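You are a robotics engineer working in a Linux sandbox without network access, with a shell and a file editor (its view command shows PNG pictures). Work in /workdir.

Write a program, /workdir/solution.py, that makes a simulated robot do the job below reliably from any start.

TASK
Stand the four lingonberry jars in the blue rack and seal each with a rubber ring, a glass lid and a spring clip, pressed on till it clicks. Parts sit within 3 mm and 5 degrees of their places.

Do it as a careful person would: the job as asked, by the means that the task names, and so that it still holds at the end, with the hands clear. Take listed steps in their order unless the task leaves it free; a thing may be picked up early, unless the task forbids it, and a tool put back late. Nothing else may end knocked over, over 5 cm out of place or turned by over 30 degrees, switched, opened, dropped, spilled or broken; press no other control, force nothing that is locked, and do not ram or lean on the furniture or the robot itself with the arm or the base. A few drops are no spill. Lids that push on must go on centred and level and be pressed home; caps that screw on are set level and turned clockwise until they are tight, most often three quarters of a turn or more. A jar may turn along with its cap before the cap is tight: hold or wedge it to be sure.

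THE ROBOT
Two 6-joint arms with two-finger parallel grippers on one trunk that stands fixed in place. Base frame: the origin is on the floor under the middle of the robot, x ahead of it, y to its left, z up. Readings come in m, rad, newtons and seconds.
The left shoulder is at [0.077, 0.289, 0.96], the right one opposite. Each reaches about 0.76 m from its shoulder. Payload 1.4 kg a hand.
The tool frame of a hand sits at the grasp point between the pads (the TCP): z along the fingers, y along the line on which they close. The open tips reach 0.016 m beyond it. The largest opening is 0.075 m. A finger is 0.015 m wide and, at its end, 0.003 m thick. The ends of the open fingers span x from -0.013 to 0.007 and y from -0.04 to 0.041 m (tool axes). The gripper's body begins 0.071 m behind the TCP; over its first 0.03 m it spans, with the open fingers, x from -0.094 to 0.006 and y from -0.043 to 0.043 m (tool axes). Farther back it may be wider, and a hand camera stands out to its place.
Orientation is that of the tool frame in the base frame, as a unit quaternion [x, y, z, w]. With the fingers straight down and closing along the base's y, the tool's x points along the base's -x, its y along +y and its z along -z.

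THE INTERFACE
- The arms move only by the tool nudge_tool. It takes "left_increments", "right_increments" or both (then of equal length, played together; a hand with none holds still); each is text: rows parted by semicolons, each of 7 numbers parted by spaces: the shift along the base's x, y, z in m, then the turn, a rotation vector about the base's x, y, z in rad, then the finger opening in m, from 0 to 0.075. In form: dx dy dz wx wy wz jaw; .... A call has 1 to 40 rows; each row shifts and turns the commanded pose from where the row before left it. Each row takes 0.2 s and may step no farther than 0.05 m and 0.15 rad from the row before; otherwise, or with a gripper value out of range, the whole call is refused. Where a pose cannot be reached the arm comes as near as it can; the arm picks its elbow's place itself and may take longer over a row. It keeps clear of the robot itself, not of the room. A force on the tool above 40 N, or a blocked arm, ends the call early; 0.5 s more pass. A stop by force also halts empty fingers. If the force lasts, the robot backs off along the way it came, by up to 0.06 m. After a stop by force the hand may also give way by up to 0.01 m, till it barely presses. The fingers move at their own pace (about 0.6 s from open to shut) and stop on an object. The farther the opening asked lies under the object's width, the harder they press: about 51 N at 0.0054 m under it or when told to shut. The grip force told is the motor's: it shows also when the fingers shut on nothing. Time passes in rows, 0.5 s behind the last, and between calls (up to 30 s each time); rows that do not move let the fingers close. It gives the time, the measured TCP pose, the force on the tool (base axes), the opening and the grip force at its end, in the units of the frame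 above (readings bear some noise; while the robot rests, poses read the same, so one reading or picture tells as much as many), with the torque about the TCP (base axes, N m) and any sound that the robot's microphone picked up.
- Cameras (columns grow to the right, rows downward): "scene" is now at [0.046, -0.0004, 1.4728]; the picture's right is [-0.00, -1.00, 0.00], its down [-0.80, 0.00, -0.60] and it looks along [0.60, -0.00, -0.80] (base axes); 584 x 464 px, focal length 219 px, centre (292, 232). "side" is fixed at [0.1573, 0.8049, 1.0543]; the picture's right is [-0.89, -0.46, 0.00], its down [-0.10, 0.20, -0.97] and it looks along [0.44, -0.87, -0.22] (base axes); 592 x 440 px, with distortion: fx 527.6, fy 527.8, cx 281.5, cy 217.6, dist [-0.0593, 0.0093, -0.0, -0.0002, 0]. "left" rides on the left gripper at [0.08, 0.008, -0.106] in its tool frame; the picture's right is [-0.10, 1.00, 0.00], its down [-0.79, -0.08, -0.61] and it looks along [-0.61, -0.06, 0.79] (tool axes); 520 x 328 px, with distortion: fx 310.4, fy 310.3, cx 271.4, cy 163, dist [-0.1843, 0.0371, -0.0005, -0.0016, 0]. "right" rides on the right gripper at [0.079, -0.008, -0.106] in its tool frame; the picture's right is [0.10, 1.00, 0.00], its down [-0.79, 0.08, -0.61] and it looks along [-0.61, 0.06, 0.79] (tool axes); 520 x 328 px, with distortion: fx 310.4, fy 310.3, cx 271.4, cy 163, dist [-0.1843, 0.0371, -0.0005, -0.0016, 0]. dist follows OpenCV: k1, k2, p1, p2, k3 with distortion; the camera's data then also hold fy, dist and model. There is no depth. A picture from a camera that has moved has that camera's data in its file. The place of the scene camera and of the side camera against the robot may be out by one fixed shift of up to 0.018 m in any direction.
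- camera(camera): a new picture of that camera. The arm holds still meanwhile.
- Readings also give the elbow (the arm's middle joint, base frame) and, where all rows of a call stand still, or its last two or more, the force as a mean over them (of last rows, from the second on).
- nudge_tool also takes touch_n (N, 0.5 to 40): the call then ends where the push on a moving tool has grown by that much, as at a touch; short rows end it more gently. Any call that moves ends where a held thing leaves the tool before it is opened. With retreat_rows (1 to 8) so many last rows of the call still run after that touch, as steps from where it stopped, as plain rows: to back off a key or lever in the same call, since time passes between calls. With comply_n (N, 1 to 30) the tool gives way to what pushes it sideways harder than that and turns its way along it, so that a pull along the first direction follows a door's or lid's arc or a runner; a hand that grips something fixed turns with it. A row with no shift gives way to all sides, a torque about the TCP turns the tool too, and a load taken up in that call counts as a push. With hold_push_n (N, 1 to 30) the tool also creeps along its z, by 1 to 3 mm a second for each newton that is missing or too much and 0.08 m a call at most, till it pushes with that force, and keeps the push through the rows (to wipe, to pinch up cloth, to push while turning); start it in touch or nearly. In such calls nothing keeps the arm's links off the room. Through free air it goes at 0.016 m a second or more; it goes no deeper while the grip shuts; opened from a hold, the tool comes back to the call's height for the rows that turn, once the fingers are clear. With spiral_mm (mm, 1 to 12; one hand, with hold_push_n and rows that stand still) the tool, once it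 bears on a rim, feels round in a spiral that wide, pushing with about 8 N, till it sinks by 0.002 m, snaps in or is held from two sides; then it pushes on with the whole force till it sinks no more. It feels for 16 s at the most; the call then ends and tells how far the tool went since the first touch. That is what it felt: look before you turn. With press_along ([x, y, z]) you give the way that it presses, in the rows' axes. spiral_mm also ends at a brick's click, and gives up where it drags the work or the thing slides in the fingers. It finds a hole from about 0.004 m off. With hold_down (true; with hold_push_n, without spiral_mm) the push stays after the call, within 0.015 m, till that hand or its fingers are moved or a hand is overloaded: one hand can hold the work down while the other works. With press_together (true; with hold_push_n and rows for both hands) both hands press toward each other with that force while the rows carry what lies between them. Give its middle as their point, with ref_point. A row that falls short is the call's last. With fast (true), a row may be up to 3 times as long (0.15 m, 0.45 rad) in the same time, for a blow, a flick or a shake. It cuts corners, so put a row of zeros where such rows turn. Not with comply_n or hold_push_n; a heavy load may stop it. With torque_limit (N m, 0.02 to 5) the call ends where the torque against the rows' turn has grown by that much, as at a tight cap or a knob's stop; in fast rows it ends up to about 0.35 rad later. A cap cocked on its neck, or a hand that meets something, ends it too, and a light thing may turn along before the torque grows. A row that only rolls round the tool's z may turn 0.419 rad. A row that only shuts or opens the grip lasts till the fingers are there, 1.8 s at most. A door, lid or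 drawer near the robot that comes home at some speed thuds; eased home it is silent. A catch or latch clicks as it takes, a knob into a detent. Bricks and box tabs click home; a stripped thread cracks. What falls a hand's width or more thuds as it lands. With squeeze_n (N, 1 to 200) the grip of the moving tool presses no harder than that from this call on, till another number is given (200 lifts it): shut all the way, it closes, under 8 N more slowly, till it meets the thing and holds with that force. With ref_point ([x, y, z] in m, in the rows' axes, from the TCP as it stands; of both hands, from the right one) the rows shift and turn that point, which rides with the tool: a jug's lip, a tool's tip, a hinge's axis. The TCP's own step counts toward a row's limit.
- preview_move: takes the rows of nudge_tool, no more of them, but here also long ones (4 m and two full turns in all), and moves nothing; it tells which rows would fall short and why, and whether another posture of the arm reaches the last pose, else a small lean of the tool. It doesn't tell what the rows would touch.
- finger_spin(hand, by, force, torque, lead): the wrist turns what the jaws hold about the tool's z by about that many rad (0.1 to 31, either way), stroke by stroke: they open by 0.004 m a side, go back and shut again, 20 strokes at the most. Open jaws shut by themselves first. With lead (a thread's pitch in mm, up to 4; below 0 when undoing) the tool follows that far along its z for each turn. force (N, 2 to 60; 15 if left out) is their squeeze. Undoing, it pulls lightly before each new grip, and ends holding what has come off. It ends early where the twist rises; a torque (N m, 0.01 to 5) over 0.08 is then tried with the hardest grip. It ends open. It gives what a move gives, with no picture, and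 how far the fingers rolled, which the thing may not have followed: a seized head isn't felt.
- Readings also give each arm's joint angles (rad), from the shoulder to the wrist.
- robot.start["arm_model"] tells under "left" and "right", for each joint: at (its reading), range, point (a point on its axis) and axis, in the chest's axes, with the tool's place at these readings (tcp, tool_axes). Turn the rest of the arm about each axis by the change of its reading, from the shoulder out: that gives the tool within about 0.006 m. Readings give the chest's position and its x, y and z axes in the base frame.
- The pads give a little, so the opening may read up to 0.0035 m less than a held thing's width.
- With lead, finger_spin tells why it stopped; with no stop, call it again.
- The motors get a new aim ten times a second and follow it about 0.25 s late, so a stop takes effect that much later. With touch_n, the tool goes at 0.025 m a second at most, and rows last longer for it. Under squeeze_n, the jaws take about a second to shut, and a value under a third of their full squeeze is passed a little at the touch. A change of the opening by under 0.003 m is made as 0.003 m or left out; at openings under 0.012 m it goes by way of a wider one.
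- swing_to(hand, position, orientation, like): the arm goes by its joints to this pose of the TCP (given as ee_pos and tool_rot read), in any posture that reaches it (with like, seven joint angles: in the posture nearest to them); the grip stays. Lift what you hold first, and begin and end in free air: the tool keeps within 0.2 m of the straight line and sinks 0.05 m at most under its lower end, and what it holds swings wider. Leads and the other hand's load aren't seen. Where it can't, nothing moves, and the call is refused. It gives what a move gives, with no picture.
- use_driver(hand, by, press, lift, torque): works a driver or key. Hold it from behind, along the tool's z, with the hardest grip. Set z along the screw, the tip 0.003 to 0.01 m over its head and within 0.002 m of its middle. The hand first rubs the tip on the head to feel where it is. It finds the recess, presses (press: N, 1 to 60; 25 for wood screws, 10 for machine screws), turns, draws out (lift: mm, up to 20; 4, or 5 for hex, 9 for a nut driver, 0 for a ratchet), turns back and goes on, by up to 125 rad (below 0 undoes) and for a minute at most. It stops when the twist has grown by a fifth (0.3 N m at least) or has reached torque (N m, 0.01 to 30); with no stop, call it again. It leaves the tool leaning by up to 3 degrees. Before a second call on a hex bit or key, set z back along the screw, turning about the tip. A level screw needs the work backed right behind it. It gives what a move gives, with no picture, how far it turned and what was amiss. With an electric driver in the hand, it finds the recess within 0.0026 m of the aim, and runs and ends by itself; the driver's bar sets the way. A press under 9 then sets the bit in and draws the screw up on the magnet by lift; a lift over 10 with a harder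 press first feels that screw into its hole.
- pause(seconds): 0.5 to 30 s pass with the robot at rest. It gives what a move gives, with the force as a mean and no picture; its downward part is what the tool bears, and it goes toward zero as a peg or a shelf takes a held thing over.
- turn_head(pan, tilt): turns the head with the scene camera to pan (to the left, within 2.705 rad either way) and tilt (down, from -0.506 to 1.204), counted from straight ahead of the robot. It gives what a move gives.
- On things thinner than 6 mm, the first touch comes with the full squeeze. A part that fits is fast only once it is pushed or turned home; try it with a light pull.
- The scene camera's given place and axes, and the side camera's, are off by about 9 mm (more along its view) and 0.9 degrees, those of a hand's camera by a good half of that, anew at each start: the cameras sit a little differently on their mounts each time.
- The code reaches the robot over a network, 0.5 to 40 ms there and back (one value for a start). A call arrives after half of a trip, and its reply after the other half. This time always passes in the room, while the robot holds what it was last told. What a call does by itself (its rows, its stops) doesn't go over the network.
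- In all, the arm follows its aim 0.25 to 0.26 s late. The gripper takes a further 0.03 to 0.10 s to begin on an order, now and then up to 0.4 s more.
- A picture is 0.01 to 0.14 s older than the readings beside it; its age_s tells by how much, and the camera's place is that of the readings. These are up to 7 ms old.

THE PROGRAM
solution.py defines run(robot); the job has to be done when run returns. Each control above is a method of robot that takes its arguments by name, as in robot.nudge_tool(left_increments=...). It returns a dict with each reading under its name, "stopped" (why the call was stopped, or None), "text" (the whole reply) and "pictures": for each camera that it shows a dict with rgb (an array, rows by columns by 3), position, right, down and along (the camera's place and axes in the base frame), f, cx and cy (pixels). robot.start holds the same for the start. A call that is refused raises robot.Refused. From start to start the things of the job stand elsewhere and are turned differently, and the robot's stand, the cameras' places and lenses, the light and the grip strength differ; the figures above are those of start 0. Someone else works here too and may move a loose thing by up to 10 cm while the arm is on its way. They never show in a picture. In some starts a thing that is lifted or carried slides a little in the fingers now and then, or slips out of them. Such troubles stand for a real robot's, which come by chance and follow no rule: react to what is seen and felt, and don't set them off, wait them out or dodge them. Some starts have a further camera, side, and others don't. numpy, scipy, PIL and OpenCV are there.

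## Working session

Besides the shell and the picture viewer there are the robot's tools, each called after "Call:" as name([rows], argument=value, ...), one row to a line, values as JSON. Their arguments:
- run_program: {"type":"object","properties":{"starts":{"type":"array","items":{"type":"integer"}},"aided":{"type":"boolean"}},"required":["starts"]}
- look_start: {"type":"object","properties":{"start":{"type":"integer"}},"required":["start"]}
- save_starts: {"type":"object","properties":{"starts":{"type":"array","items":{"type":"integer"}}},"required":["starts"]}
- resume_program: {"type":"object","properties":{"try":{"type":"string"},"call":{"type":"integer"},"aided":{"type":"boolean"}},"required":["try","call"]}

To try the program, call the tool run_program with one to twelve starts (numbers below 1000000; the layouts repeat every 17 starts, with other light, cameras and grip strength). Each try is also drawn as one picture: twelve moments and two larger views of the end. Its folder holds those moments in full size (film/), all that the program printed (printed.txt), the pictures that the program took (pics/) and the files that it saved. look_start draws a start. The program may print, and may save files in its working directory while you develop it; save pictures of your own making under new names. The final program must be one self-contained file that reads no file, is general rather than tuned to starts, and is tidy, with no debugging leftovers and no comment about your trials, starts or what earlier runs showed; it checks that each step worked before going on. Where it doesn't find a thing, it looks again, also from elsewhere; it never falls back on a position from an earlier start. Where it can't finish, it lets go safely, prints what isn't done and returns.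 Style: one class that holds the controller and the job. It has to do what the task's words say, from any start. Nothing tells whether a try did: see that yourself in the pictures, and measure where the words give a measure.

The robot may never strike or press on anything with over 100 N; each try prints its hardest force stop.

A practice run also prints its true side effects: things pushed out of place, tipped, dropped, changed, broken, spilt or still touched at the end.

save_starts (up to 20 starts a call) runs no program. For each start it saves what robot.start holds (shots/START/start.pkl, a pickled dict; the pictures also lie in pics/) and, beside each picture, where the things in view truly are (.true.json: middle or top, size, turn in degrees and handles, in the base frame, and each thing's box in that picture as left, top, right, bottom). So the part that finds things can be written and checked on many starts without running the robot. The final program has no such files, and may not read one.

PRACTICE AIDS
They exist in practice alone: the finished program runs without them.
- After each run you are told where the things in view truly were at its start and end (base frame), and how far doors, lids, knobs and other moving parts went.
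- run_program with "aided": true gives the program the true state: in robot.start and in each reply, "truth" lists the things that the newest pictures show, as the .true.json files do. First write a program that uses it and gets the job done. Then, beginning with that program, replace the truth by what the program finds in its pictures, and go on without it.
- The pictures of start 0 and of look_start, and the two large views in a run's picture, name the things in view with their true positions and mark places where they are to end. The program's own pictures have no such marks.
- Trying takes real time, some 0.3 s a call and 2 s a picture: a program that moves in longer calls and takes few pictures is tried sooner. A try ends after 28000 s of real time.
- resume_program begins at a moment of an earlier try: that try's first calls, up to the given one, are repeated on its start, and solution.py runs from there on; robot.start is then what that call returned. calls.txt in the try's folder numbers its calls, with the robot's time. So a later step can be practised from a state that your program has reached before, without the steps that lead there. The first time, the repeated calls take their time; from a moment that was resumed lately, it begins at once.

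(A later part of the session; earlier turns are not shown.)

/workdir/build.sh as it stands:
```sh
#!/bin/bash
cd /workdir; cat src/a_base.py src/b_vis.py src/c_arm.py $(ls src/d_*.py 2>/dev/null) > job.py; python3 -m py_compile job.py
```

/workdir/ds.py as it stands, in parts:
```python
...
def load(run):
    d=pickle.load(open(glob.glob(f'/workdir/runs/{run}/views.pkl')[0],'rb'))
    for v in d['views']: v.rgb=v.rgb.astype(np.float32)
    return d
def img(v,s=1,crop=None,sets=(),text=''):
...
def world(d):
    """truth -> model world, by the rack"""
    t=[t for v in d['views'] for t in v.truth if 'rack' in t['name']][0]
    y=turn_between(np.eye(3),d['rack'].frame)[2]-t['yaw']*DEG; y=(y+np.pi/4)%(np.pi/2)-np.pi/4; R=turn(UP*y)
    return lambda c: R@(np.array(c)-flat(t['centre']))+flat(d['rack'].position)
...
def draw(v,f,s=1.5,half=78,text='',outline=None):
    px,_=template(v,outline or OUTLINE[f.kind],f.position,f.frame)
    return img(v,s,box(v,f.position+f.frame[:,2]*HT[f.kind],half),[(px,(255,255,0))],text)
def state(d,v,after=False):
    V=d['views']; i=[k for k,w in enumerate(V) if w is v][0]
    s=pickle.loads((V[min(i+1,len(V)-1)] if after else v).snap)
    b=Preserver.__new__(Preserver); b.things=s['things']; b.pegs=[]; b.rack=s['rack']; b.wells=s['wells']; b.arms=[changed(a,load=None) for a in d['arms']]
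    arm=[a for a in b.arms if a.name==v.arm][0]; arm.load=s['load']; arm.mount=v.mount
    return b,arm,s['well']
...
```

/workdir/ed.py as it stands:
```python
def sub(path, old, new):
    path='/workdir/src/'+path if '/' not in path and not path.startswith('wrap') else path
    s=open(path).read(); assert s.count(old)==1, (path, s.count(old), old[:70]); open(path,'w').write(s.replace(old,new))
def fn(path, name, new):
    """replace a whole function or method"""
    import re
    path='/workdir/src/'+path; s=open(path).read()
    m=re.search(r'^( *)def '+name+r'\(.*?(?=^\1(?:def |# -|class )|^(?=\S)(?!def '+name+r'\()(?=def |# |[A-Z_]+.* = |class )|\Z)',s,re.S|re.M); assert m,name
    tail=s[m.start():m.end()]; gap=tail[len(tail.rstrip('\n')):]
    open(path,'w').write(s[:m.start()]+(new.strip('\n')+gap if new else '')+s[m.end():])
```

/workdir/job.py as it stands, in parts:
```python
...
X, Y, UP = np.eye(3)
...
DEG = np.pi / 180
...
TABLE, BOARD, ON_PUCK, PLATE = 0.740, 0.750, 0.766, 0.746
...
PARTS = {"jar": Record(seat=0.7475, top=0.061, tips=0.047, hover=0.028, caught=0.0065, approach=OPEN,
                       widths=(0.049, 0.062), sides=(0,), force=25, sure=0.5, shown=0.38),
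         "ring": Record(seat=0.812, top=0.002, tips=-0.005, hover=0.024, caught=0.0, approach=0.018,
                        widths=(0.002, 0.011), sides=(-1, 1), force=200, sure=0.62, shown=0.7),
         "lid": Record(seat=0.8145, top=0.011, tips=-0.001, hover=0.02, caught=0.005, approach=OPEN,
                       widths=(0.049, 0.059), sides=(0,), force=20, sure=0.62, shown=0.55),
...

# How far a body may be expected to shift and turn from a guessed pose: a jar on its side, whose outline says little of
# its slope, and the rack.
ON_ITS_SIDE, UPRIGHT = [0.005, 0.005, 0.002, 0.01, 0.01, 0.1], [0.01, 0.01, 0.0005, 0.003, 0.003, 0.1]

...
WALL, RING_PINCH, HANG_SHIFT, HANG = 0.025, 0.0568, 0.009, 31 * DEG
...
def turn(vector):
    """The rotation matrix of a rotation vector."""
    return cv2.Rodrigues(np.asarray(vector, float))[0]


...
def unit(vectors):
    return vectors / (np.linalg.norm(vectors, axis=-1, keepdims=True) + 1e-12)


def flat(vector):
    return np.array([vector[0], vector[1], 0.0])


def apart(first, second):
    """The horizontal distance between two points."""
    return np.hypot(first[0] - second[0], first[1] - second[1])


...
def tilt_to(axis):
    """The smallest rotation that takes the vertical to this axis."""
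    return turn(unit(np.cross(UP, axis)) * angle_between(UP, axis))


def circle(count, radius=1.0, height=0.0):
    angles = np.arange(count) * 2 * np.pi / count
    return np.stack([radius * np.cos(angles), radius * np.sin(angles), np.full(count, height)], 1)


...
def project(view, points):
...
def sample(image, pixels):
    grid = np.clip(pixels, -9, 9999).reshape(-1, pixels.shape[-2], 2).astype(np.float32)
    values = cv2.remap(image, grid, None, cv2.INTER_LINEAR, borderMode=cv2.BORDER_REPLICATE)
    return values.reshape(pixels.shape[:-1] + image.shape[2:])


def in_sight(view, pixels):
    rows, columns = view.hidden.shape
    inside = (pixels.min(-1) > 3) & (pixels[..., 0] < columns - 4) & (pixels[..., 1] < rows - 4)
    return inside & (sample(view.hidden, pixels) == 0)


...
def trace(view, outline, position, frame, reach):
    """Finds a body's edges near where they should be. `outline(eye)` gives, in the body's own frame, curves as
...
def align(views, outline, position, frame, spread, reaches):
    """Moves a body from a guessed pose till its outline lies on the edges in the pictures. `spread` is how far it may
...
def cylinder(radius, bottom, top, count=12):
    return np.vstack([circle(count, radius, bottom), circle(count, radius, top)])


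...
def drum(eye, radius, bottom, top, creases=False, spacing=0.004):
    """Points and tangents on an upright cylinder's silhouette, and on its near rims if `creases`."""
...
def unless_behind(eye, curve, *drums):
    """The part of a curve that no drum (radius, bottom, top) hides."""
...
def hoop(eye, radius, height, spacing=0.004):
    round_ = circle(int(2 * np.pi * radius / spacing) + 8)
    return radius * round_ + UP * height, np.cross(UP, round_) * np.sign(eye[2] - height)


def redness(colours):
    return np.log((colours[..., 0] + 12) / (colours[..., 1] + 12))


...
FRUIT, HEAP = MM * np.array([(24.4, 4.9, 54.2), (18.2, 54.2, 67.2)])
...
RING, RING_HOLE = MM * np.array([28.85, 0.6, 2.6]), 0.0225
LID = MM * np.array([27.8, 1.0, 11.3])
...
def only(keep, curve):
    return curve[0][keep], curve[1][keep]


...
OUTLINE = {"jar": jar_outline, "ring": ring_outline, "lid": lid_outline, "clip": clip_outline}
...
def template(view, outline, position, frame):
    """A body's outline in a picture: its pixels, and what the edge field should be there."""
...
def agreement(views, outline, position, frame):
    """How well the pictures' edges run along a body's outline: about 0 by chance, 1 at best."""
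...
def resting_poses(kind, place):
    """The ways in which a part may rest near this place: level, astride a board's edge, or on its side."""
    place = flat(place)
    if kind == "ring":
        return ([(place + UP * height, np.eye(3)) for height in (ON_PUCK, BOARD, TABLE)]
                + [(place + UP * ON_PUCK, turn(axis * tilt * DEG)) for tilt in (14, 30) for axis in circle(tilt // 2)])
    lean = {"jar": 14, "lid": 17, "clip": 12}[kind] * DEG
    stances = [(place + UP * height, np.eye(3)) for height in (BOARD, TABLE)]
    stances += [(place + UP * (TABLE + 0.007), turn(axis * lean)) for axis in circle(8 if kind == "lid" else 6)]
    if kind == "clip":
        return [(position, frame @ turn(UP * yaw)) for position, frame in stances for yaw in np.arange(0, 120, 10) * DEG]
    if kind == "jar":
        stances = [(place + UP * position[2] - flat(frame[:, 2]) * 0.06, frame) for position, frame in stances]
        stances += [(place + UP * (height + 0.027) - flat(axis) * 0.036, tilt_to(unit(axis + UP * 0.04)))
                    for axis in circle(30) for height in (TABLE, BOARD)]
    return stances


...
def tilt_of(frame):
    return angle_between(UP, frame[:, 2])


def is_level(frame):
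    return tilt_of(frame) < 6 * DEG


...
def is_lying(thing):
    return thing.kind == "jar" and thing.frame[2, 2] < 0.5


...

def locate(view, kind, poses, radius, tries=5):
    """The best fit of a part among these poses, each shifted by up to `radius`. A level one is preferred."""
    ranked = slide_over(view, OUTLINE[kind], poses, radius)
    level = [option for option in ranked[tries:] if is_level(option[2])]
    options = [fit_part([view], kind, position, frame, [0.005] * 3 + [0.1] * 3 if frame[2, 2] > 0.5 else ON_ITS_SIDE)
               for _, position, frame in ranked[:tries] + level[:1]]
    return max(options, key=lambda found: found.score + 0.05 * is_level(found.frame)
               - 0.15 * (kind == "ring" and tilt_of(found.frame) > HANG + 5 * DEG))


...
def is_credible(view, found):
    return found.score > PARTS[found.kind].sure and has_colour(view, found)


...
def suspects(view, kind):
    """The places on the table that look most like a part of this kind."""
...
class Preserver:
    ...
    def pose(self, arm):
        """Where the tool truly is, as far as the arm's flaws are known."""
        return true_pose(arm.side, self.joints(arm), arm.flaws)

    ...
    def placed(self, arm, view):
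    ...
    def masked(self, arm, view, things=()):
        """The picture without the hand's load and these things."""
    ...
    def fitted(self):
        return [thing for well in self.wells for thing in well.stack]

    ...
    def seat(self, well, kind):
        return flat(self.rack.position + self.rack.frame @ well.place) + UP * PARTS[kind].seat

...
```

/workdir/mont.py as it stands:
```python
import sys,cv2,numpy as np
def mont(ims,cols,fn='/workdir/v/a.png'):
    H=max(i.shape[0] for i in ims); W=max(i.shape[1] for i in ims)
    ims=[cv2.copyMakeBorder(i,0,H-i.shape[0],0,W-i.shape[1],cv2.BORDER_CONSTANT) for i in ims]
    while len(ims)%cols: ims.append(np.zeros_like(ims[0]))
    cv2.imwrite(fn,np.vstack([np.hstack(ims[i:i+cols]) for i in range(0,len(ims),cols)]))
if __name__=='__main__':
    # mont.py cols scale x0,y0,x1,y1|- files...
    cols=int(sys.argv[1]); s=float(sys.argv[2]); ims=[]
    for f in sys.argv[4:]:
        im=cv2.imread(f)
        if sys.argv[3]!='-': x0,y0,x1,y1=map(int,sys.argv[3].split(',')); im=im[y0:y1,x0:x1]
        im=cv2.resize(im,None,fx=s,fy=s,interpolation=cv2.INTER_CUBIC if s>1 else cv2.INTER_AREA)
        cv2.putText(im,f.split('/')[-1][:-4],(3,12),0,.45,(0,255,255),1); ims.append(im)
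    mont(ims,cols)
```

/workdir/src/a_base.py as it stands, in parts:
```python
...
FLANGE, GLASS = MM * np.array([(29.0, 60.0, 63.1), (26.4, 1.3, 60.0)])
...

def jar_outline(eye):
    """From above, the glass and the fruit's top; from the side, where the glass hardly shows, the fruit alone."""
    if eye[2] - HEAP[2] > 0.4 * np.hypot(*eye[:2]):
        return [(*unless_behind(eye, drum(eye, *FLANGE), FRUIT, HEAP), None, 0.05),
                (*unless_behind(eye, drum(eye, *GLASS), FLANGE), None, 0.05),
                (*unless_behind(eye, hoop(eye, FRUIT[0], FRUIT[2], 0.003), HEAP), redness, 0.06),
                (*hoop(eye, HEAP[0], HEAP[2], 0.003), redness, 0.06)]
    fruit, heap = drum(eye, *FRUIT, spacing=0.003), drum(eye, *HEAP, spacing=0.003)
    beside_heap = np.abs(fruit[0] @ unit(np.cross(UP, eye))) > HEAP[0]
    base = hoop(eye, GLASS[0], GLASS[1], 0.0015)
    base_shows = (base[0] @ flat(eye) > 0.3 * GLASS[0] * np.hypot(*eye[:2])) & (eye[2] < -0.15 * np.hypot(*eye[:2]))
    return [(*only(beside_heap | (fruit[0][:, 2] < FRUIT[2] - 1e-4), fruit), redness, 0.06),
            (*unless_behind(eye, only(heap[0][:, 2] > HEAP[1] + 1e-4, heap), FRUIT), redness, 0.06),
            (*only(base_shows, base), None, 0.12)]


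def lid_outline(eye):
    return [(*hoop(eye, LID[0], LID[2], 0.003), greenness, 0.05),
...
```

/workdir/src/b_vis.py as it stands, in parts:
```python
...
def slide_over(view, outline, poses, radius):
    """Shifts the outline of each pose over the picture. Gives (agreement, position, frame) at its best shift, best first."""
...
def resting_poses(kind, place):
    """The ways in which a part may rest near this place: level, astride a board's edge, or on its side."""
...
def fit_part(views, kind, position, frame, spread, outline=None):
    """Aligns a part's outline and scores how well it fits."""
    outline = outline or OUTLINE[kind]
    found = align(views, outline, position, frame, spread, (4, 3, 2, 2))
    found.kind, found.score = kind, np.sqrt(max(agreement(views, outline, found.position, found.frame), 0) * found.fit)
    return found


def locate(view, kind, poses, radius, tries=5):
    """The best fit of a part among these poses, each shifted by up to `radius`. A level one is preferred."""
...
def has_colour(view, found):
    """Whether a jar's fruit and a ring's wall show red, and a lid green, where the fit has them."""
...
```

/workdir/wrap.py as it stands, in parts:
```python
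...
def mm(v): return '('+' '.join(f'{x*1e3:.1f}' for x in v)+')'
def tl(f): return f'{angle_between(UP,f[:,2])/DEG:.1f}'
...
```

View /workdir/v/a.png

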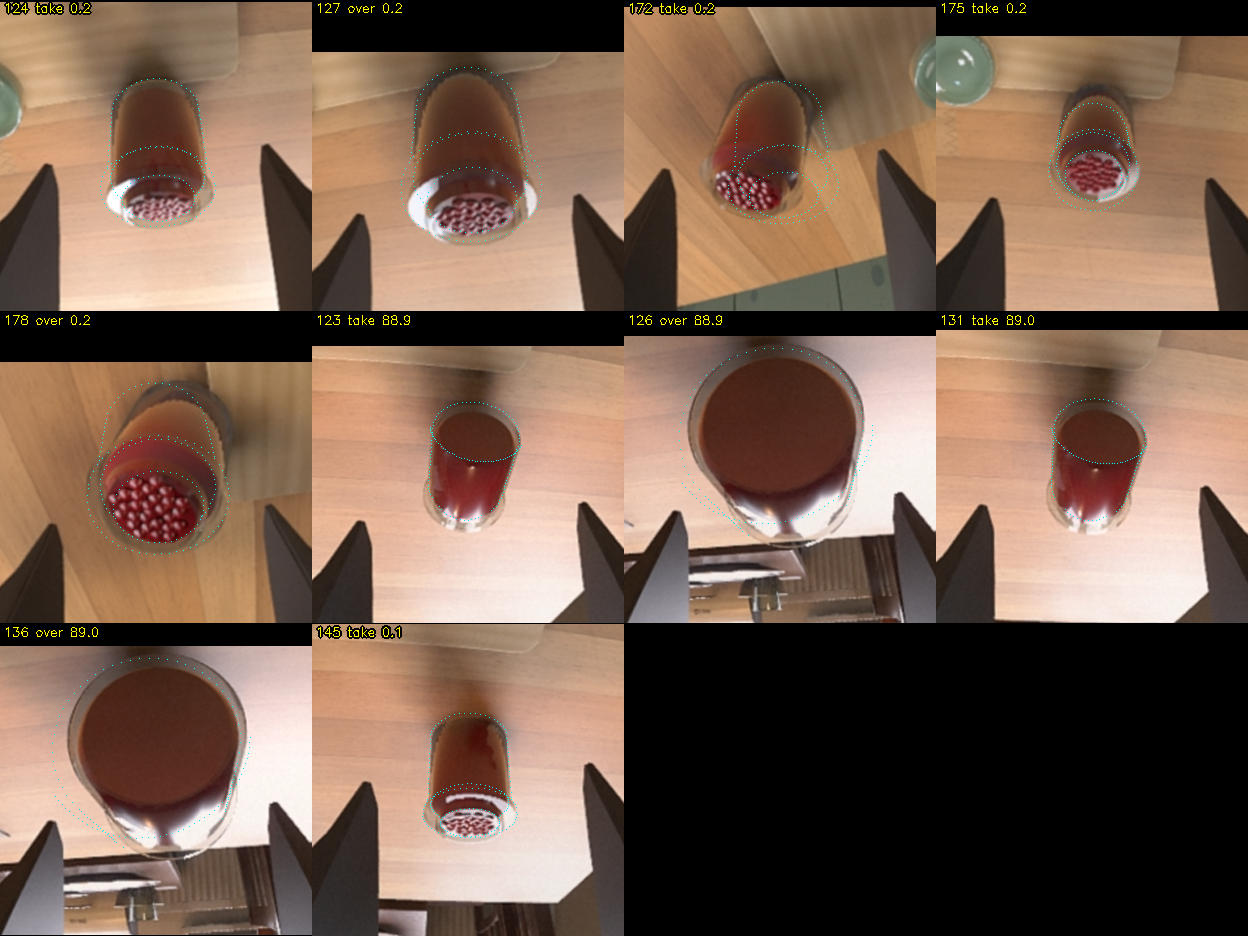

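```bash
cd /workdir && python3 - <<'E'
from ed import *
fn('b_vis.py','has_colour','''def has_colour(view, found):
    """Whether a jar's fruit and a ring's wall show red, and a lid green, where the fit has them."""
    def red(points, percentile):
        pixels = project(view, found.position + points @ found.frame.T)
        values = redness(sample(view.rgb, pixels))[in_sight(view, pixels)]
        return np.percentile(values, percentile) if len(values) > 8 else np.nan

    on_jar = found.position[2] > PARTS["ring"].seat - 0.015
    if found.kind == "jar":
        return red(np.vstack([cylinder(0.012, 0.055, 0.066), circle(12, 0.012, 0.035)]), 85) > 0.42
    if found.kind == "ring":
        wall = red(circle(24, WALL, RING[2]), 30)
        return wall > 0.25 and (on_jar or wall > red(circle(24, 0.012, RING[2]), 50) + 0.2)
    most = 0.25 if on_jar else np.fmax(0.12, red(circle(24, 0.036), 50) - 0.08)
    return found.kind == "clip" or red(circle(24, 0.0255, LID[2]), 40) < most
''')
E
./build.sh; cat > t43.py <<'E'
from ds import *
def scan(run,calls,place):
  d=load(run)
  for v in d['views']:
    if v.call in calls or (calls[0]<0 and v.call<-calls[0] and v.tag=='search' and in_sight(v,project(v,np.array([[*place,.78]])))[0]):
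        b,arm,well=state(d,v,True)
        out=[]
        hyp=[np.eye(3)]+[turn(np.cross(UP,a)*14*DEG) for a in circle(12)]
        for fr in hyp:
            p=np.array([*place,.745])-flat(fr[:,2])*.036
            _,p,_=slide_over(v,jar_outline,[(p,fr)],.025)[0]
            f=fit_part([v],'jar',p,fr,[.005,.005,.004,.003,.003,.01]); out.append(f.score)
        f=locate(v,'jar',resting_poses('jar',np.array([*place,0])),.025)
        print(v.call,v.tag,f'{out[0]:.2f} |',' '.join(f'{x:.2f}' for x in out[1:]),'| locate',tl(f.frame),f'{np.arctan2(f.frame[1,2],f.frame[0,2])/DEG:.0f} {f.score:.2f}')
scan('048_start22',(-62,124,127,172,175,178),(.486,.384))
print(); scan('048_start22',(-62,132,134),(.281,.374))
for l in open('runs/048_start26/out.txt'):
    if '], 14)' in l: print(l.strip())
E
python3 t43.py
```

```text
33 search 0.43 | 0.56 0.47 0.35 0.25 0.32 0.39 0.41 0.39 0.35 0.27 0.40 0.50 | locate 88.5 9 0.54
45 search 0.62 | 0.66 0.69 0.60 0.52 0.47 0.34 0.19 0.21 0.39 0.43 0.42 0.41 | locate 11.0 14 0.71
55 search 0.56 | 0.60 0.55 0.47 0.42 0.46 0.47 0.47 0.40 0.39 0.39 0.39 0.47 | locate 4.4 6 0.56
124 take 0.45 | 0.58 0.43 0.28 0.30 0.35 0.42 0.45 0.36 0.30 0.31 0.33 0.36 | locate 2.8 9 0.53
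127 over 0.46 | 0.60 0.42 0.29 0.32 0.31 0.42 0.37 0.37 0.32 0.31 0.30 0.35 | locate 3.4 17 0.38
172 take 0.38 | 0.63 0.47 0.42 0.35 0.32 0.28 0.30 0.25 0.34 0.47 0.54 0.53 | locate 15.1 -15 0.55
175 take 0.51 | 0.65 0.55 0.49 0.43 0.47 0.51 0.40 0.44 0.45 0.36 0.45 0.53 | locate 13.5 11 0.57
178 over 0.50 | 0.78 0.49 0.42 0.39 0.42 0.39 0.40 0.32 0.38 0.56 0.67 0.65 | locate 13.6 -6 0.80

33 search 0.67 | 0.52 0.54 0.48 0.47 0.45 0.56 0.54 0.55 0.53 0.48 0.53 0.56 | locate 1.8 7 0.66
41 search 0.70 | 0.55 0.51 0.50 0.48 0.53 0.54 0.58 0.55 0.54 0.46 0.55 0.55 | locate 3.3 -19 0.70
132 take 0.77 | 0.51 0.50 0.44 0.49 0.43 0.50 0.49 0.52 0.47 0.47 0.45 0.47 | locate 1.0 -50 0.77
134 over 0.74 | 0.48 0.47 0.45 0.41 0.43 0.44 0.59 0.51 0.44 0.49 0.50 0.50 | locate 0.8 -53 0.75
[87 148s]  seen [ 0.6132 -0.5413  0.7471] tilt 10.2 score 0.81 ([0.635, -0.512, 0.781], 14)
```

```bash
cd /workdir && cat > t44.py <<'E'
from ds import *
import job,collections
def cases(run):
    d=load(run); W=world(d); out=[]
    for v in d['views']:
        if v.tag not in('search','take'): continue
        b,arm,well=state(d,v); 
        if arm.load: continue
        if v.call<62 and v.tag=='search': v=b.placed([a for a in d['arms'] if a.name==v.arm][0],v)
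        for t in v.truth:
            if 'jar' not in t['name']: continue
            c=W(t['centre'])
            if apart(c,b.rack.position)<.12: continue
            if np.linalg.norm(c-v.origin)>.5 or unit(c-v.origin)[2]>-.5: continue
            if in_sight(v,project(v,c+circle(8,.035))).mean()<.99: continue
            out.append((v,t,c))
    return out
def work(run):
    R=[]
    for v,t,c in cases(run):
        S=[s for s in suspects(v,'jar') if apart(s,c)<.06]
        if not S: R.append((run,v.call,v.tag,t['tilt'],None)); continue
        t0=time.process_time(); f=locate(v,'jar',resting_poses('jar',S[0]),.03,4); dt=time.process_time()-t0
        R.append((run,v.call,v.tag,t['tilt'],tilt_of(f.frame)/DEG,f.score,is_credible(v,f),np.arctan2(f.frame[1,2],f.frame[0,2])/DEG,t['yaw'],dt))
    return R
if __name__=='__main__':
    import multiprocessing as mp
    runs=sorted(os.path.basename(r) for r in glob.glob('runs/04[4678]_*'))
    R=sum(mp.Pool(2).map(work,runs,1),[])
    cl=lambda t:'level' if t<6 else 'tilted' if t<40 else 'lying'
    C=collections.Counter((r[2],cl(r[3]),'nosuspect' if r[4] is None else cl(r[4])+('' if r[6] else '?')) for r in R)
    for k in sorted(C): print(k,C[k])
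    print('time',np.mean([r[9] for r in R if r[4] is not None]))
    if len(sys.argv)>1:
      for r in R:
        if r[4] is not None and r[3]>60: print(r[0],r[1],r[2],f'tilt {r[4]:.0f} score {r[5]:.2f} dir {r[7]:.1f} yaw {r[8]} d {(r[7]-r[8]+180)%360-180:.1f}')
E
time python3 t44.py 1
```

```text
('search', 'level', 'level') 20
('search', 'lying', 'lying') 3
('search', 'tilted', 'level') 1
('search', 'tilted', 'level?') 1
('take', 'level', 'level') 55
('take', 'level', 'level?') 3
('take', 'level', 'lying?') 3
('take', 'level', 'nosuspect') 1
('take', 'level', 'tilted') 2
('take', 'level', 'tilted?') 2
('take', 'lying', 'lying') 11
('take', 'tilted', 'level') 1
('take', 'tilted', 'tilted') 2
time 0.22462393189423088
044_start3 76 take tilt 89 score 0.65 dir -78.3 yaw -6.0 d -72.3
044_start6 50 take tilt 89 score 0.76 dir -95.2 yaw -6.0 d -89.2
046_start10 50 take tilt 89 score 0.77 dir -85.4 yaw 9.0 d -94.4
047_start17 143 take tilt 87 score 0.62 dir -9.0 yaw 80.0 d -89.0
047_start19 79 take tilt 88 score 0.59 dir -95.5 yaw -173.0 d 77.5
047_start21 109 take tilt 88 score 0.59 dir 2.0 yaw -89.0 d 91.0
047_start35 99 take tilt 87 score 0.59 dir 84.2 yaw 1.0 d 83.2
048_start11 33 search tilt 88 score 0.72 dir -2.1 yaw 89.0 d -91.1
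048_start11 134 take tilt 86 score 0.67 dir -1.0 yaw 89.0 d -90.0
048_start22 62 search tilt 88 score 0.68 dir -8.8 yaw -97.0 d 88.2
048_start22 65 take tilt 88 score 0.57 dir 170.5 yaw -97.0 d -92.5
048_start24 39 search tilt 87 score 0.66 dir -1.2 yaw -88.0 d 86.8
048_start24 123 take tilt 88 score 0.66 dir -0.7 yaw -88.0 d 87.3
048_start24 131 take tilt 88 score 0.67 dir -0.3 yaw -88.0 d 87.7
real	0m20.303s
user	0m32.168s
sys	0m5.257s
```

```bash
cd /workdir && cat > t45.py <<'E'
from ds import *
from t44 import cases
ims=[]
for run in '044_start3 044_start6 046_start10 047_start17 047_start19 047_start21 047_start35 048_start11 048_start22 048_start24'.split():
    for v,t,c in cases(run):
        if t['tilt']<60: continue
        best=None
        for way in(90,-90):
            row=[]
            for dy in np.arange(-18,19,3):
                a=(t['yaw']+way+dy)*DEG; axis=unit(np.array([np.cos(a),np.sin(a),.04])); fr=tilt_to(axis)
                p=flat(c)+UP*t['centre'][2]-axis*.0365
                _,p,_=slide_over(v,jar_outline,[(p,fr)],.03)[0]
                f=fit_part([v],'jar',p,fr,[.005,.005,.002,.003,.003,.003]); row.append(f)
            if best is None or max(f.score for f in row)>max(f.score for f in best): other=best; best=row
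            else: other=row
        print(run[4:],v.call,' '.join(f'{f.score*100:2.0f}' for f in best),'| peak',-18+3*np.argmax([f.score for f in best]),f'other {max(f.score for f in other):.2f}')
        ims.append(draw(v,best[6],2,55,f'{run[4:]} {v.call}'))
mont(ims,6)
E
python3 t45.py
```

```text
start3 76 23 25 31 28 31 28 34 35 34 40 54 62 60 | peak 15 other 0.50
start6 50 42 41 33 43 47 59 67 64 53 42 44 43 36 | peak 0 other 0.52
start10 50 46 46 52 65 76 75 64 60 42 39 37 34 29 | peak -6 other 0.52
start17 143 27 38 44 48 53 57 58 62 61 60 56 46 40 | peak 3 other 0.44
start19 79 51 55 56 49 48 42 37 38 33 31 27 22 24 | peak -12 other 0.49
start21 109 28 28 32 35 49 58 60 59 53 41 37 31 28 | peak 0 other 0.40
start35 99 36 43 50 54 59 54 38 42 37 35 33 29 22 | peak -6 other 0.55
start11 33 36 43 50 58 65 70 71 64 57 48 45 37 35 | peak 0 other 0.45
start11 134 25 31 36 48 58 59 62 61 52 35 32 25 20 | peak 0 other 0.42
start22 62 32 44 43 51 63 67 67 62 59 55 46 37 29 | peak 0 other 0.39
start22 65 25 29 34 37 48 55 56 58 50 44 34 22 28 | peak 3 other 0.56
start24 39 43 47 51 60 64 62 63 62 54 45 39 39 39 | peak -6 other 0.47
start24 123 38 42 53 60 58 66 64 58 51 52 41 37 36 | peak -3 other 0.45
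start24 131 39 40 51 58 53 67 66 57 56 55 44 40 37 | peak -3 other 0.44
```

View /workdir/v/a.png

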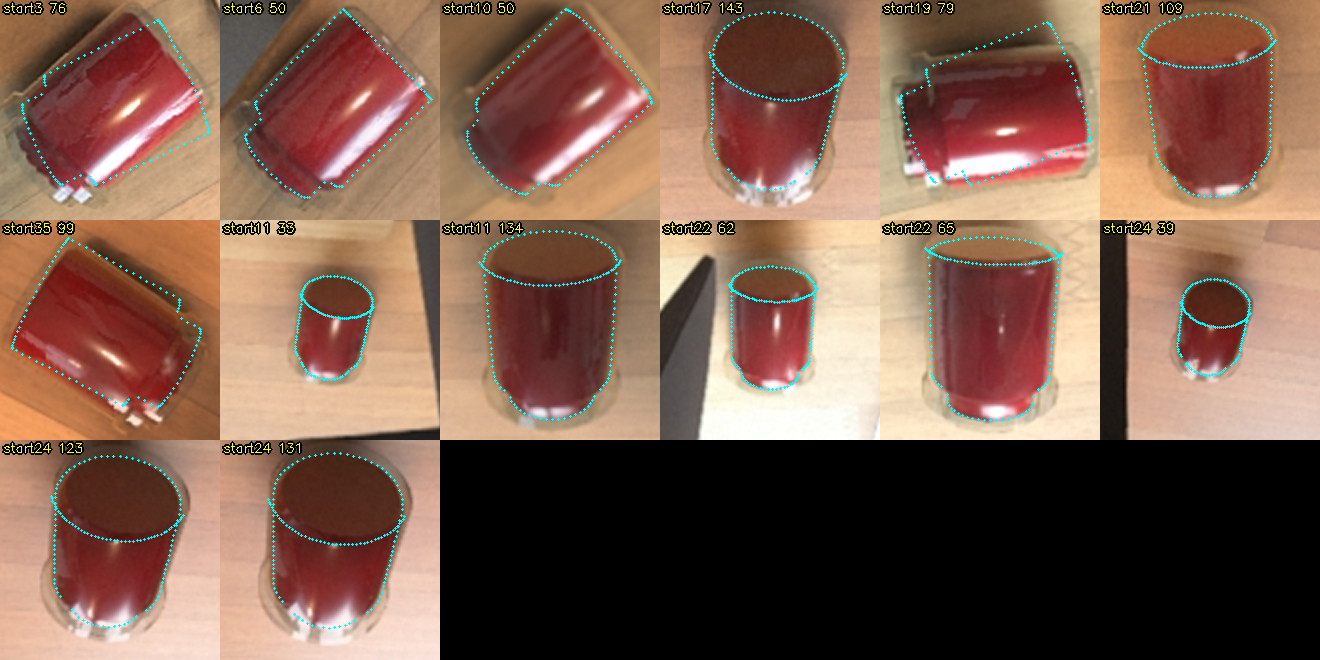

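```bash
cd /workdir && cp -r src old/src_ctx7a && python3 - <<'E'
from ed import *
sub('b_vis.py','''    stances += [(place + UP * (TABLE + 0.007), turn(axis * lean)) for axis in circle(8 if kind == "lid" else 6)]''',
'''    stances += [(place + UP * (TABLE + 0.007), turn(axis * lean)) for axis in circle({"jar": 16, "lid": 8, "clip": 6}[kind])]''')
sub('b_vis.py','''for axis in circle(30) for height in (TABLE, BOARD)]''','''for axis in circle(72) for height in (TABLE, BOARD)]''')
sub('b_vis.py','''def locate(view, kind, poses, radius, tries=5):''','''def squareness(view, jar):
    """How much redder a lying jar's outline is in the corners at its foot than in those at its neck."""
    aside = unit(np.cross(UP, (view.origin - jar.position) @ jar.frame)) * (FRUIT[0] + HEAP[0]) / 2
    corners = np.array([[sense * aside + UP * (height + rise) for sense in (-1, 1) for rise in (0, 0.002, 0.004)]
                        for height in (0.008, 0.06)])
    foot, neck = redness(sample(view.rgb, project(view, jar.position + corners @ jar.frame.T))).mean(1)
    return np.clip(foot - neck, -0.4, 0.4)


def locate_jar(view, poses, radius):
    """The best fit of a jar. Its outline says little of its slope, so each stance is fitted nearly as it is."""
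    ranked = slide_over(view, jar_outline, poses, radius)
    options = []
    for least, most, count in ((0, 6, 2), (6, 60, 4), (60, 180, 8)):
        stances = [option[1:] for option in ranked if least * DEG <= tilt_of(option[2]) < most * DEG][:count]
        options += [fit_part([view], "jar", *stance, [0.005, 0.005, 0.003, 0.01, 0.01, 0.03]) for stance in stances]
    return max(options, key=lambda jar: jar.score + (0.2 * squareness(view, jar) - 0.08 if is_lying(jar) else 0))


def locate(view, kind, poses, radius, tries=5):''')
sub('b_vis.py','''    ranked = slide_over(view, OUTLINE[kind], poses, radius)
    level = [option for option in ranked[tries:] if is_level(option[2])]
    options = [fit_part([view], kind, position, frame, [0.005] * 3 + [0.1] * 3 if frame[2, 2] > 0.5 else ON_ITS_SIDE)
               for _, position, frame in ranked[:tries] + level[:1]]''','''    if kind == "jar":
        return locate_jar(view, poses, radius)
    ranked = slide_over(view, OUTLINE[kind], poses, radius)
    level = [option for option in ranked[tries:] if is_level(option[2])]
    options = [fit_part([view], kind, position, frame, [0.005] * 3 + [0.1] * 3) for _, position, frame in ranked[:tries] + level[:1]]''')
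sub('a_base.py','''# How far a body may be expected to shift and turn from a guessed pose: a jar on its side, whose outline says little of
# its slope, and the rack.
ON_ITS_SIDE, UPRIGHT = [0.005, 0.005, 0.002, 0.01, 0.01, 0.1], [0.01, 0.01, 0.0005, 0.003, 0.003, 0.1]''','''# How far the rack may be expected to shift and turn from a guessed pose.
UPRIGHT = [0.01, 0.01, 0.0005, 0.003, 0.003, 0.1]''')
E
./build.sh; grep -n ON_ITS_SIDE job.py; sed -i "s/t\['yaw'\],dt))/t['yaw'],dt,squareness(v,f)))/; s/%360-180:.1f}'/%360-180:.1f} sq {r[10]:.2f}'/" t44.py; cat >> t44.py <<'E'
      for r in R:
        if r[4] is None or cl(r[3])!=cl(r[4]) or not r[6]: print('  ',r[:4],r[4] and np.round(r[4:6],2))
E
python3 t44.py 1
```

```text
('search', 'level', 'level') 19
('search', 'level', 'lying') 1
('search', 'lying', 'lying') 3
('search', 'tilted', 'tilted') 2
('take', 'level', 'level') 55
('take', 'level', 'level?') 2
('take', 'level', 'lying?') 1
('take', 'level', 'nosuspect') 1
('take', 'level', 'tilted') 3
('take', 'level', 'tilted?') 4
('take', 'lying', 'lying') 11
('take', 'tilted', 'level') 1
('take', 'tilted', 'tilted') 2
time 0.5340740699134618
044_start3 76 take tilt 89 score 0.62 dir -78.8 yaw -6.0 d -72.8 sq 0.40
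044_start6 50 take tilt 89 score 0.77 dir -95.1 yaw -6.0 d -89.1 sq 0.40
046_start10 50 take tilt 89 score 0.79 dir -85.4 yaw 9.0 d -94.4 sq 0.40
047_start17 143 take tilt 89 score 0.59 dir -11.3 yaw 80.0 d -91.3 sq 0.18
047_start19 79 take tilt 87 score 0.56 dir -98.7 yaw -173.0 d 74.3 sq 0.40
047_start21 109 take tilt 86 score 0.65 dir 3.6 yaw -89.0 d 92.6 sq 0.05
047_start35 99 take tilt 87 score 0.60 dir 83.8 yaw 1.0 d 82.8 sq 0.40
048_start11 33 search tilt 88 score 0.72 dir -1.8 yaw 89.0 d -90.8 sq 0.12
048_start11 134 take tilt 85 score 0.68 dir -1.1 yaw 89.0 d -90.1 sq 0.10
048_start22 62 search tilt 87 score 0.69 dir -8.0 yaw -97.0 d 89.0 sq 0.08
048_start22 65 take tilt 86 score 0.63 dir -6.1 yaw -97.0 d 90.9 sq 0.23
048_start24 39 search tilt 87 score 0.68 dir -2.3 yaw -88.0 d 85.7 sq 0.11
048_start24 123 take tilt 88 score 0.68 dir 0.7 yaw -88.0 d 88.7 sq -0.09
048_start24 131 take tilt 88 score 0.69 dir -0.3 yaw -88.0 d 87.7 sq -0.10
   ('044_start3', 137, 'take', 0) [1.68 0.46]
   ('044_start6', 105, 'take', 0) [0.77 0.48]
   ('046_start10', 50, 'take', 0) [14.31  0.65]
   ('046_start10', 81, 'take', 0) [87.71  0.35]
   ('046_start10', 111, 'take', 0) [13.32  0.53]
   ('046_start8', 50, 'take', 0) [13.74  0.36]
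   ('048_start22', 124, 'take', 14) [1.97 0.51]
   ('048_start24', 32, 'search', 0) [89.4   0.63]
   ('048_start24', 145, 'take', 0) None
   ('048_start24', 538, 'take', 0) [13.45  0.35]
   ('048_start24', 541, 'take', 0) [12.87  0.51]
   ('048_start26', 114, 'take', 0) [13.65  0.39]
   ('048_start30', 121, 'take', 0) [13.92  0.31]
```

```bash
cd /workdir && cat > t46.py <<'E'
from ds import *
from t44 import cases
ims=[]
L=[('044_start3',137),('044_start6',105),('046_start10',50),('046_start10',81),('046_start10',111),('046_start8',50),('048_start22',124),('048_start24',32),('048_start24',145),('048_start24',538),('048_start26',114),('048_start30',121)]
for run,call in L:
    for v,t,c in cases(run):
        if v.call!=call or t['tilt']>60: continue
        p=flat(c)+UP*(t['centre'][2]-.0365)
        _,p,_=slide_over(v,jar_outline,[(p,np.eye(3))],.03)[0]
        f=fit_part([v],'jar',p,np.eye(3),[.005,.005,.003,.01,.01,.03])
        g=locate(v,'jar',resting_poses('jar',c),.02)
        e=v.origin-f.position; el=np.arctan2(e[2]-.067,np.hypot(*e[:2]))/DEG
        print(run,call,f'{f.score:.2f} elev {el:.0f} dist {np.linalg.norm(e):.2f}','locate',tl(g.frame),f'{g.score:.2f}',mm(f.position-c))
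        ims.append(draw(v,f,2,55,f'{run[4:]} {v.call} {f.score:.2f} {el:.0f}'))
mont(ims,6)
E
python3 t46.py
```

```text
044_start3 137 0.68 elev 39 dist 0.26 locate 1.3 0.68 (0.5 3.8 -38.0)
044_start6 105 0.64 elev 34 dist 0.26 locate 0.8 0.64 (3.2 -5.7 -38.1)
046_start10 50 0.56 elev 30 dist 0.43 locate 14.3 0.63 (9.9 1.5 -41.7)
046_start10 81 0.52 elev 23 dist 0.25 locate 13.1 0.56 (6.6 0.2 -36.1)
046_start10 111 0.59 elev 26 dist 0.24 locate 0.5 0.60 (-5.3 2.6 -39.1)
046_start8 50 0.67 elev 38 dist 0.25 locate 3.0 0.67 (-6.1 -10.2 -38.8)
048_start22 124 0.54 elev 39 dist 0.26 locate 13.8 0.55 (6.2 2.8 -38.8)
048_start24 32 0.50 elev 36 dist 0.51 locate 14.3 0.69 (-3.5 -1.5 -42.1)
048_start24 145 0.57 elev 28 dist 0.29 locate 13.7 0.62 (-0.7 3.6 -40.3)
048_start24 538 0.65 elev 36 dist 0.30 locate 0.6 0.64 (-4.2 2.5 -43.8)
048_start26 114 0.44 elev 26 dist 0.25 locate 13.6 0.46 (-3.1 -1.5 -39.0)
048_start30 121 0.40 elev 30 dist 0.25 locate 14.1 0.46 (3.0 -2.3 -40.5)
```

View /workdir/v/a.png

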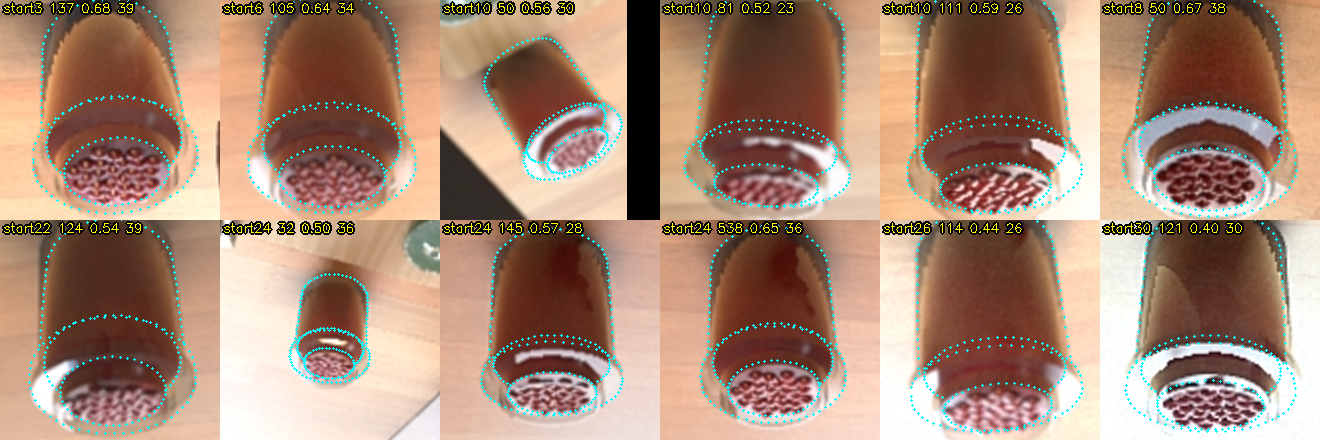

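```bash
cd /workdir && cat > t47.py <<'E'
from ds import *
from t44 import cases
def curves(eye):
    fruit=drum(eye,*FRUIT,spacing=.003); glass=drum(eye,*GLASS); fl=drum(eye,*FLANGE); heap=drum(eye,*HEAP,spacing=.003)
    vert=lambda c:np.abs(unit(c[1])[:,2])>.9
    flt=hoop(eye,FLANGE[0],FLANGE[2]); flb=hoop(eye,FLANGE[0],FLANGE[1]); near=lambda c:c[0]@flat(eye)>0
    ft=hoop(eye,FRUIT[0],FRUIT[2],.003)
    return dict(flange=(*unless_behind(eye,fl,FRUIT,HEAP),None,.05),
      gl_side=(*unless_behind(eye,only(vert(glass),glass),FLANGE),None,.05),
      gl_foot=(*unless_behind(eye,only(~vert(glass),glass),FLANGE),None,.05),
      fr_top=(*unless_behind(eye,ft,HEAP),redness,.06),
      heap=(*hoop(eye,HEAP[0],HEAP[2],.003),redness,.06),
      heapN=(*hoop(eye,HEAP[0],HEAP[2],.003),None,.06),
      fr_side=(*only(vert(fruit),fruit),redness,.06),
      fr_sideN=(*only(vert(fruit),fruit),None,.06),
      fr_foot=(*only(~vert(fruit)&(fruit[0][:,2]<.01),fruit),redness,.06),
      heap_s=(*only(vert(heap),heap),redness,.06),
      fl_top_n=(*only(near(flt),flt),None,.05))
def work(run):
    R=[]
    for v,t,c in cases(run):
        if t['tilt']>3: continue
        p=flat(c)+UP*(t['centre'][2]-.0365)
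        _,p,_=slide_over(v,jar_outline,[(p,np.eye(3))],.03)[0]
        f=fit_part([v],'jar',p,np.eye(3),[.005,.005,.003,.01,.01,.03])
        e=(v.origin-f.position)@f.frame; el=np.arctan2(e[2]-.067,np.hypot(*e[:2]))/DEG
        r={}
        for k in curves(e):
            o=lambda eye:[curves(eye)[k]]
            if len(o(e)[0][0])==0: r[k]=(np.nan,np.nan,0); continue
            tr=trace(v,o,f.position,f.frame,2); r[k]=(tr.hits/max(tr.seen,1),agreement([v],o,f.position,f.frame),len(o(e)[0][0]))
        R.append((el,r,f.score))
    return R
if __name__=='__main__':
    import multiprocessing as mp
    runs=sorted(os.path.basename(r) for r in glob.glob('runs/04[4678]_*'))
    R=sum(mp.Pool(2).map(work,runs,1),[])
    print(' '*16,*[f'{k:>13}' for k in R[0][1]])
    for a,b in((20,32),(32,42),(42,55),(55,90)):
        S=[r for r in R if a<=r[0]<b]
        print(a,b,f'n={len(S):2d} {np.mean([r[2] for r in S]):.2f}',*['  {:.2f} {:.2f} {:2.0f}'.format(*np.nanmean([r[1][k] for r in S],0)) for k in R[0][1]],sep='')
E
python3 t47.py 2>&1 | grep -v -i warn
```

```text
                        flange       gl_side       gl_foot        fr_top          heap         heapN       fr_side      fr_sideN       fr_foot        heap_s      fl_top_n
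2032n= 7 0.52  0.56 0.49 55  0.89 0.91 26  0.62 0.57 22  0.44 0.41 42  0.28 0.48 46  0.61 0.48 46  0.57 0.85 32  0.52 0.85 32  0.56 0.62 28  0.32 0.10  8  0.60 0.55 27
3242n=14 0.63  0.70 0.54 55  0.93 0.89 24  0.81 0.68 22  0.55 0.63 42  0.37 0.60 46  0.59 0.60 46  0.50 0.81 32  0.43 0.81 32  0.40 0.59 27  0.49 0.31  8  0.43 0.41 26
4255n=23 0.75  0.70 0.62 55  0.91 0.84 21  0.85 0.79 21  0.84 0.85 43  0.62 0.76 46  0.64 0.76 46  0.38 0.73 32  0.44 0.73 32  0.32 0.45 26  0.59 0.67  8  0.64 0.64 26
5590n=42 0.74  0.69 0.59 55  0.81 0.60 14  0.89 0.80 20  0.77 0.89 50  0.68 0.79 46  0.66 0.79 46  0.35 0.63 32  0.48 0.63 32  0.37 0.42 24  0.73 0.70  8  0.59 0.67 27
```

```bash
cd /workdir && python3 - <<'E'
from ed import *
fn('a_base.py','jar_outline','''def jar_outline(eye):
    """From above, the glass and the fruit's top. From the side, where the glass hardly shows, the fruit alone. In between,
    glare hides the colour of the fruit's top, and its sides show instead."""
    slope = (eye[2] - HEAP[2]) / (np.hypot(*eye[:2]) + 1e-9)
    fruit, heap = drum(eye, *FRUIT, spacing=0.003), drum(eye, *HEAP, spacing=0.003)
    if slope > 0.4:
        body = unless_behind(eye, hoop(eye, FRUIT[0], FRUIT[2], 0.003), HEAP) if slope > 0.7 else only(fruit[1][:, 2] != 0, fruit)
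        return [(*unless_behind(eye, drum(eye, *FLANGE), FRUIT, HEAP), None, 0.05),
                (*unless_behind(eye, drum(eye, *GLASS), FLANGE), None, 0.05),
                (*body, redness, 0.06), (*hoop(eye, HEAP[0], HEAP[2], 0.003), redness if slope > 0.9 else None, 0.06)]
    beside_heap = np.abs(fruit[0] @ unit(np.cross(UP, eye))) > HEAP[0]
    base = hoop(eye, GLASS[0], GLASS[1], 0.0015)
    base_shows = (base[0] @ flat(eye) > 0.3 * GLASS[0] * np.hypot(*eye[:2])) & (eye[2] < -0.15 * np.hypot(*eye[:2]))
    return [(*only(beside_heap | (fruit[0][:, 2] < FRUIT[2] - 1e-4), fruit), redness, 0.06),
            (*unless_behind(eye, only(heap[0][:, 2] > HEAP[1] + 1e-4, heap), FRUIT), redness, 0.06),
            (*only(base_shows, base), None, 0.12)]
''')
sub('b_vis.py','''    return max(options, key=lambda jar: jar.score + (0.2 * squareness(view, jar) - 0.08 if is_lying(jar) else 0))''',
'''    return max(options, key=lambda jar: jar.score + (0.2 * squareness(view, jar) - 0.05 if is_lying(jar) else 0.03 * is_level(jar.frame)))''')
E
./build.sh; python3 t46.py; python3 t43.py; python3 t44.py 1 | grep -v " sq "
```

```text
044_start3 137 0.73 elev 40 dist 0.26 locate 1.2 0.72 (0.2 3.8 -37.9)
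044_start6 105 0.73 elev 34 dist 0.26 locate 0.5 0.73 (4.0 -5.8 -38.8)
046_start10 50 0.67 elev 30 dist 0.42 locate 0.7 0.66 (5.6 1.1 -40.5)
046_start10 81 0.62 elev 23 dist 0.25 locate 0.6 0.62 (7.7 -0.2 -36.7)
046_start10 111 0.65 elev 26 dist 0.24 locate 0.6 0.65 (-5.2 2.8 -39.1)
046_start8 50 0.66 elev 38 dist 0.25 locate 2.8 0.74 (-5.6 -10.1 -38.5)
048_start22 124 0.52 elev 39 dist 0.26 locate 13.8 0.73 (6.4 2.8 -39.4)
048_start24 32 0.59 elev 36 dist 0.51 locate 14.3 0.69 (-2.1 -1.2 -42.0)
048_start24 145 0.68 elev 28 dist 0.29 locate 0.8 0.69 (-0.5 3.9 -40.5)
048_start24 538 0.71 elev 36 dist 0.30 locate 0.4 0.71 (-4.6 2.5 -43.6)
048_start26 114 0.55 elev 26 dist 0.25 locate 0.5 0.54 (-3.0 -1.5 -38.9)
048_start30 121 0.58 elev 30 dist 0.24 locate 0.5 0.59 (-2.2 -1.2 -37.6)
33 search 0.44 | 0.70 0.59 0.46 0.25 0.32 0.39 0.41 0.39 0.35 0.27 0.47 0.59 | locate 13.9 -1 0.69
45 search 0.62 | 0.66 0.69 0.60 0.52 0.47 0.34 0.35 0.30 0.32 0.44 0.58 0.57 | locate 13.8 23 0.68
55 search 0.56 | 0.67 0.61 0.47 0.42 0.46 0.47 0.47 0.40 0.39 0.41 0.48 0.61 | locate 14.7 -1 0.66
124 take 0.45 | 0.72 0.53 0.43 0.31 0.35 0.42 0.45 0.36 0.30 0.35 0.42 0.50 | locate 13.8 0 0.73
127 over 0.46 | 0.71 0.44 0.37 0.32 0.31 0.42 0.37 0.37 0.32 0.33 0.33 0.50 | locate 14.0 -1 0.70
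172 take 0.41 | 0.67 0.52 0.49 0.42 0.39 0.29 0.30 0.25 0.34 0.47 0.54 0.56 | locate 13.8 1 0.66
175 take 0.51 | 0.65 0.55 0.49 0.43 0.47 0.51 0.40 0.44 0.45 0.36 0.45 0.53 | locate 15.2 -3 0.67
178 over 0.50 | 0.78 0.50 0.42 0.39 0.43 0.39 0.40 0.32 0.38 0.56 0.67 0.65 | locate 13.5 -6 0.79

33 search 0.67 | 0.52 0.54 0.48 0.47 0.45 0.56 0.54 0.55 0.53 0.48 0.53 0.56 | locate 1.1 0 0.68
41 search 0.70 | 0.55 0.51 0.50 0.48 0.53 0.54 0.58 0.55 0.54 0.46 0.55 0.55 | locate 1.4 -31 0.71
132 take 0.77 | 0.51 0.50 0.44 0.49 0.43 0.50 0.49 0.52 0.47 0.47 0.45 0.47 | locate 0.8 -59 0.77
134 over 0.74 | 0.48 0.47 0.45 0.41 0.43 0.44 0.59 0.51 0.44 0.49 0.50 0.50 | locate 0.7 -64 0.75
[87 148s]  seen [ 0.6132 -0.5413  0.7471] tilt 10.2 score 0.81 ([0.635, -0.512, 0.781], 14)
('search', 'level', 'level') 20
('search', 'lying', 'lying') 3
('search', 'tilted', 'tilted') 2
('take', 'level', 'level') 58
('take', 'level', 'level?') 4
('take', 'level', 'lying?') 1
('take', 'level', 'nosuspect') 1
('take', 'level', 'tilted') 1
('take', 'level', 'tilted?') 1
('take', 'lying', 'lying') 11
('take', 'tilted', 'tilted') 3
time 0.5869676174326919
   ('044_start3', 137, 'take', 0) [2.2  0.48]
   ('046_start10', 81, 'take', 0) [87.71  0.35]
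   ('046_start8', 50, 'take', 0) [14.58  0.38]
   ('048_start24', 145, 'take', 0) None
   ('048_start24', 538, 'take', 0) [1.99 0.35]
   ('048_start24', 541, 'take', 0) [12.87  0.51]
   ('048_start26', 114, 'take', 0) [1.08 0.48]
   ('048_start30', 121, 'take', 0) [0.48 0.29]
```

```bash
cd /workdir && cat > t48.py <<'E'
from ds import *
d=load('048_start22'); ims=[]
for v in d['views']:
    if v.call in (143,148,151,186,189) or 197<v.call<228 and v.tag in('put','hover'):
        b,arm,well=state(d,v)
        w=b.masked(arm,v,b.fitted())
        _,p,fr=slide_over(w,rack_outline,[(b.rack.position,b.rack.frame)],.015)[0]
        f=align([w],rack_outline,p,fr,UPRIGHT,(6,4,3,2,2))
        print(v.call,v.tag,f.fit,f.seen,mm(f.position-b.rack.position),b.seat(well,'jar'),v.origin.round(3))
        px,_=template(w,rack_outline,f.position,f.frame); 
        ims.append(img(v,.8,None,[(px[in_sight(w,px)],(255,255,0))],f'{v.call} {v.tag}'))
mont(ims,3)
E
python3 t48.py
```

```text
143 put 0.5309734513274337 113 (-0.1 -6.1 -0.4) [0.2176 0.0524 0.7475] [0.082 0.046 1.079]
151 put 0.5625 128 (-1.8 -2.8 -0.4) [0.2192 0.0486 0.7475] [0.081 0.043 1.084]
186 put 0.9428571428571428 140 (-0.6 0.9 -0.9) [0.3202 0.0441 0.7475] [0.313 0.164 1.016]
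189 hover 0.8021978021978022 91 (-2.3 -0.3 0.3) [0.3195 0.045  0.7475] [0.269 0.111 0.954]
218 put 0.925531914893617 94 (1.4 -1.3 -0.3) [0.2173 0.0489 0.7475] [0.188 0.157 1.009]
221 hover 0.6857142857142857 70 (-0.7 0.0 0.5) [0.2191 0.0479 0.7475] [0.158 0.089 0.945]
```

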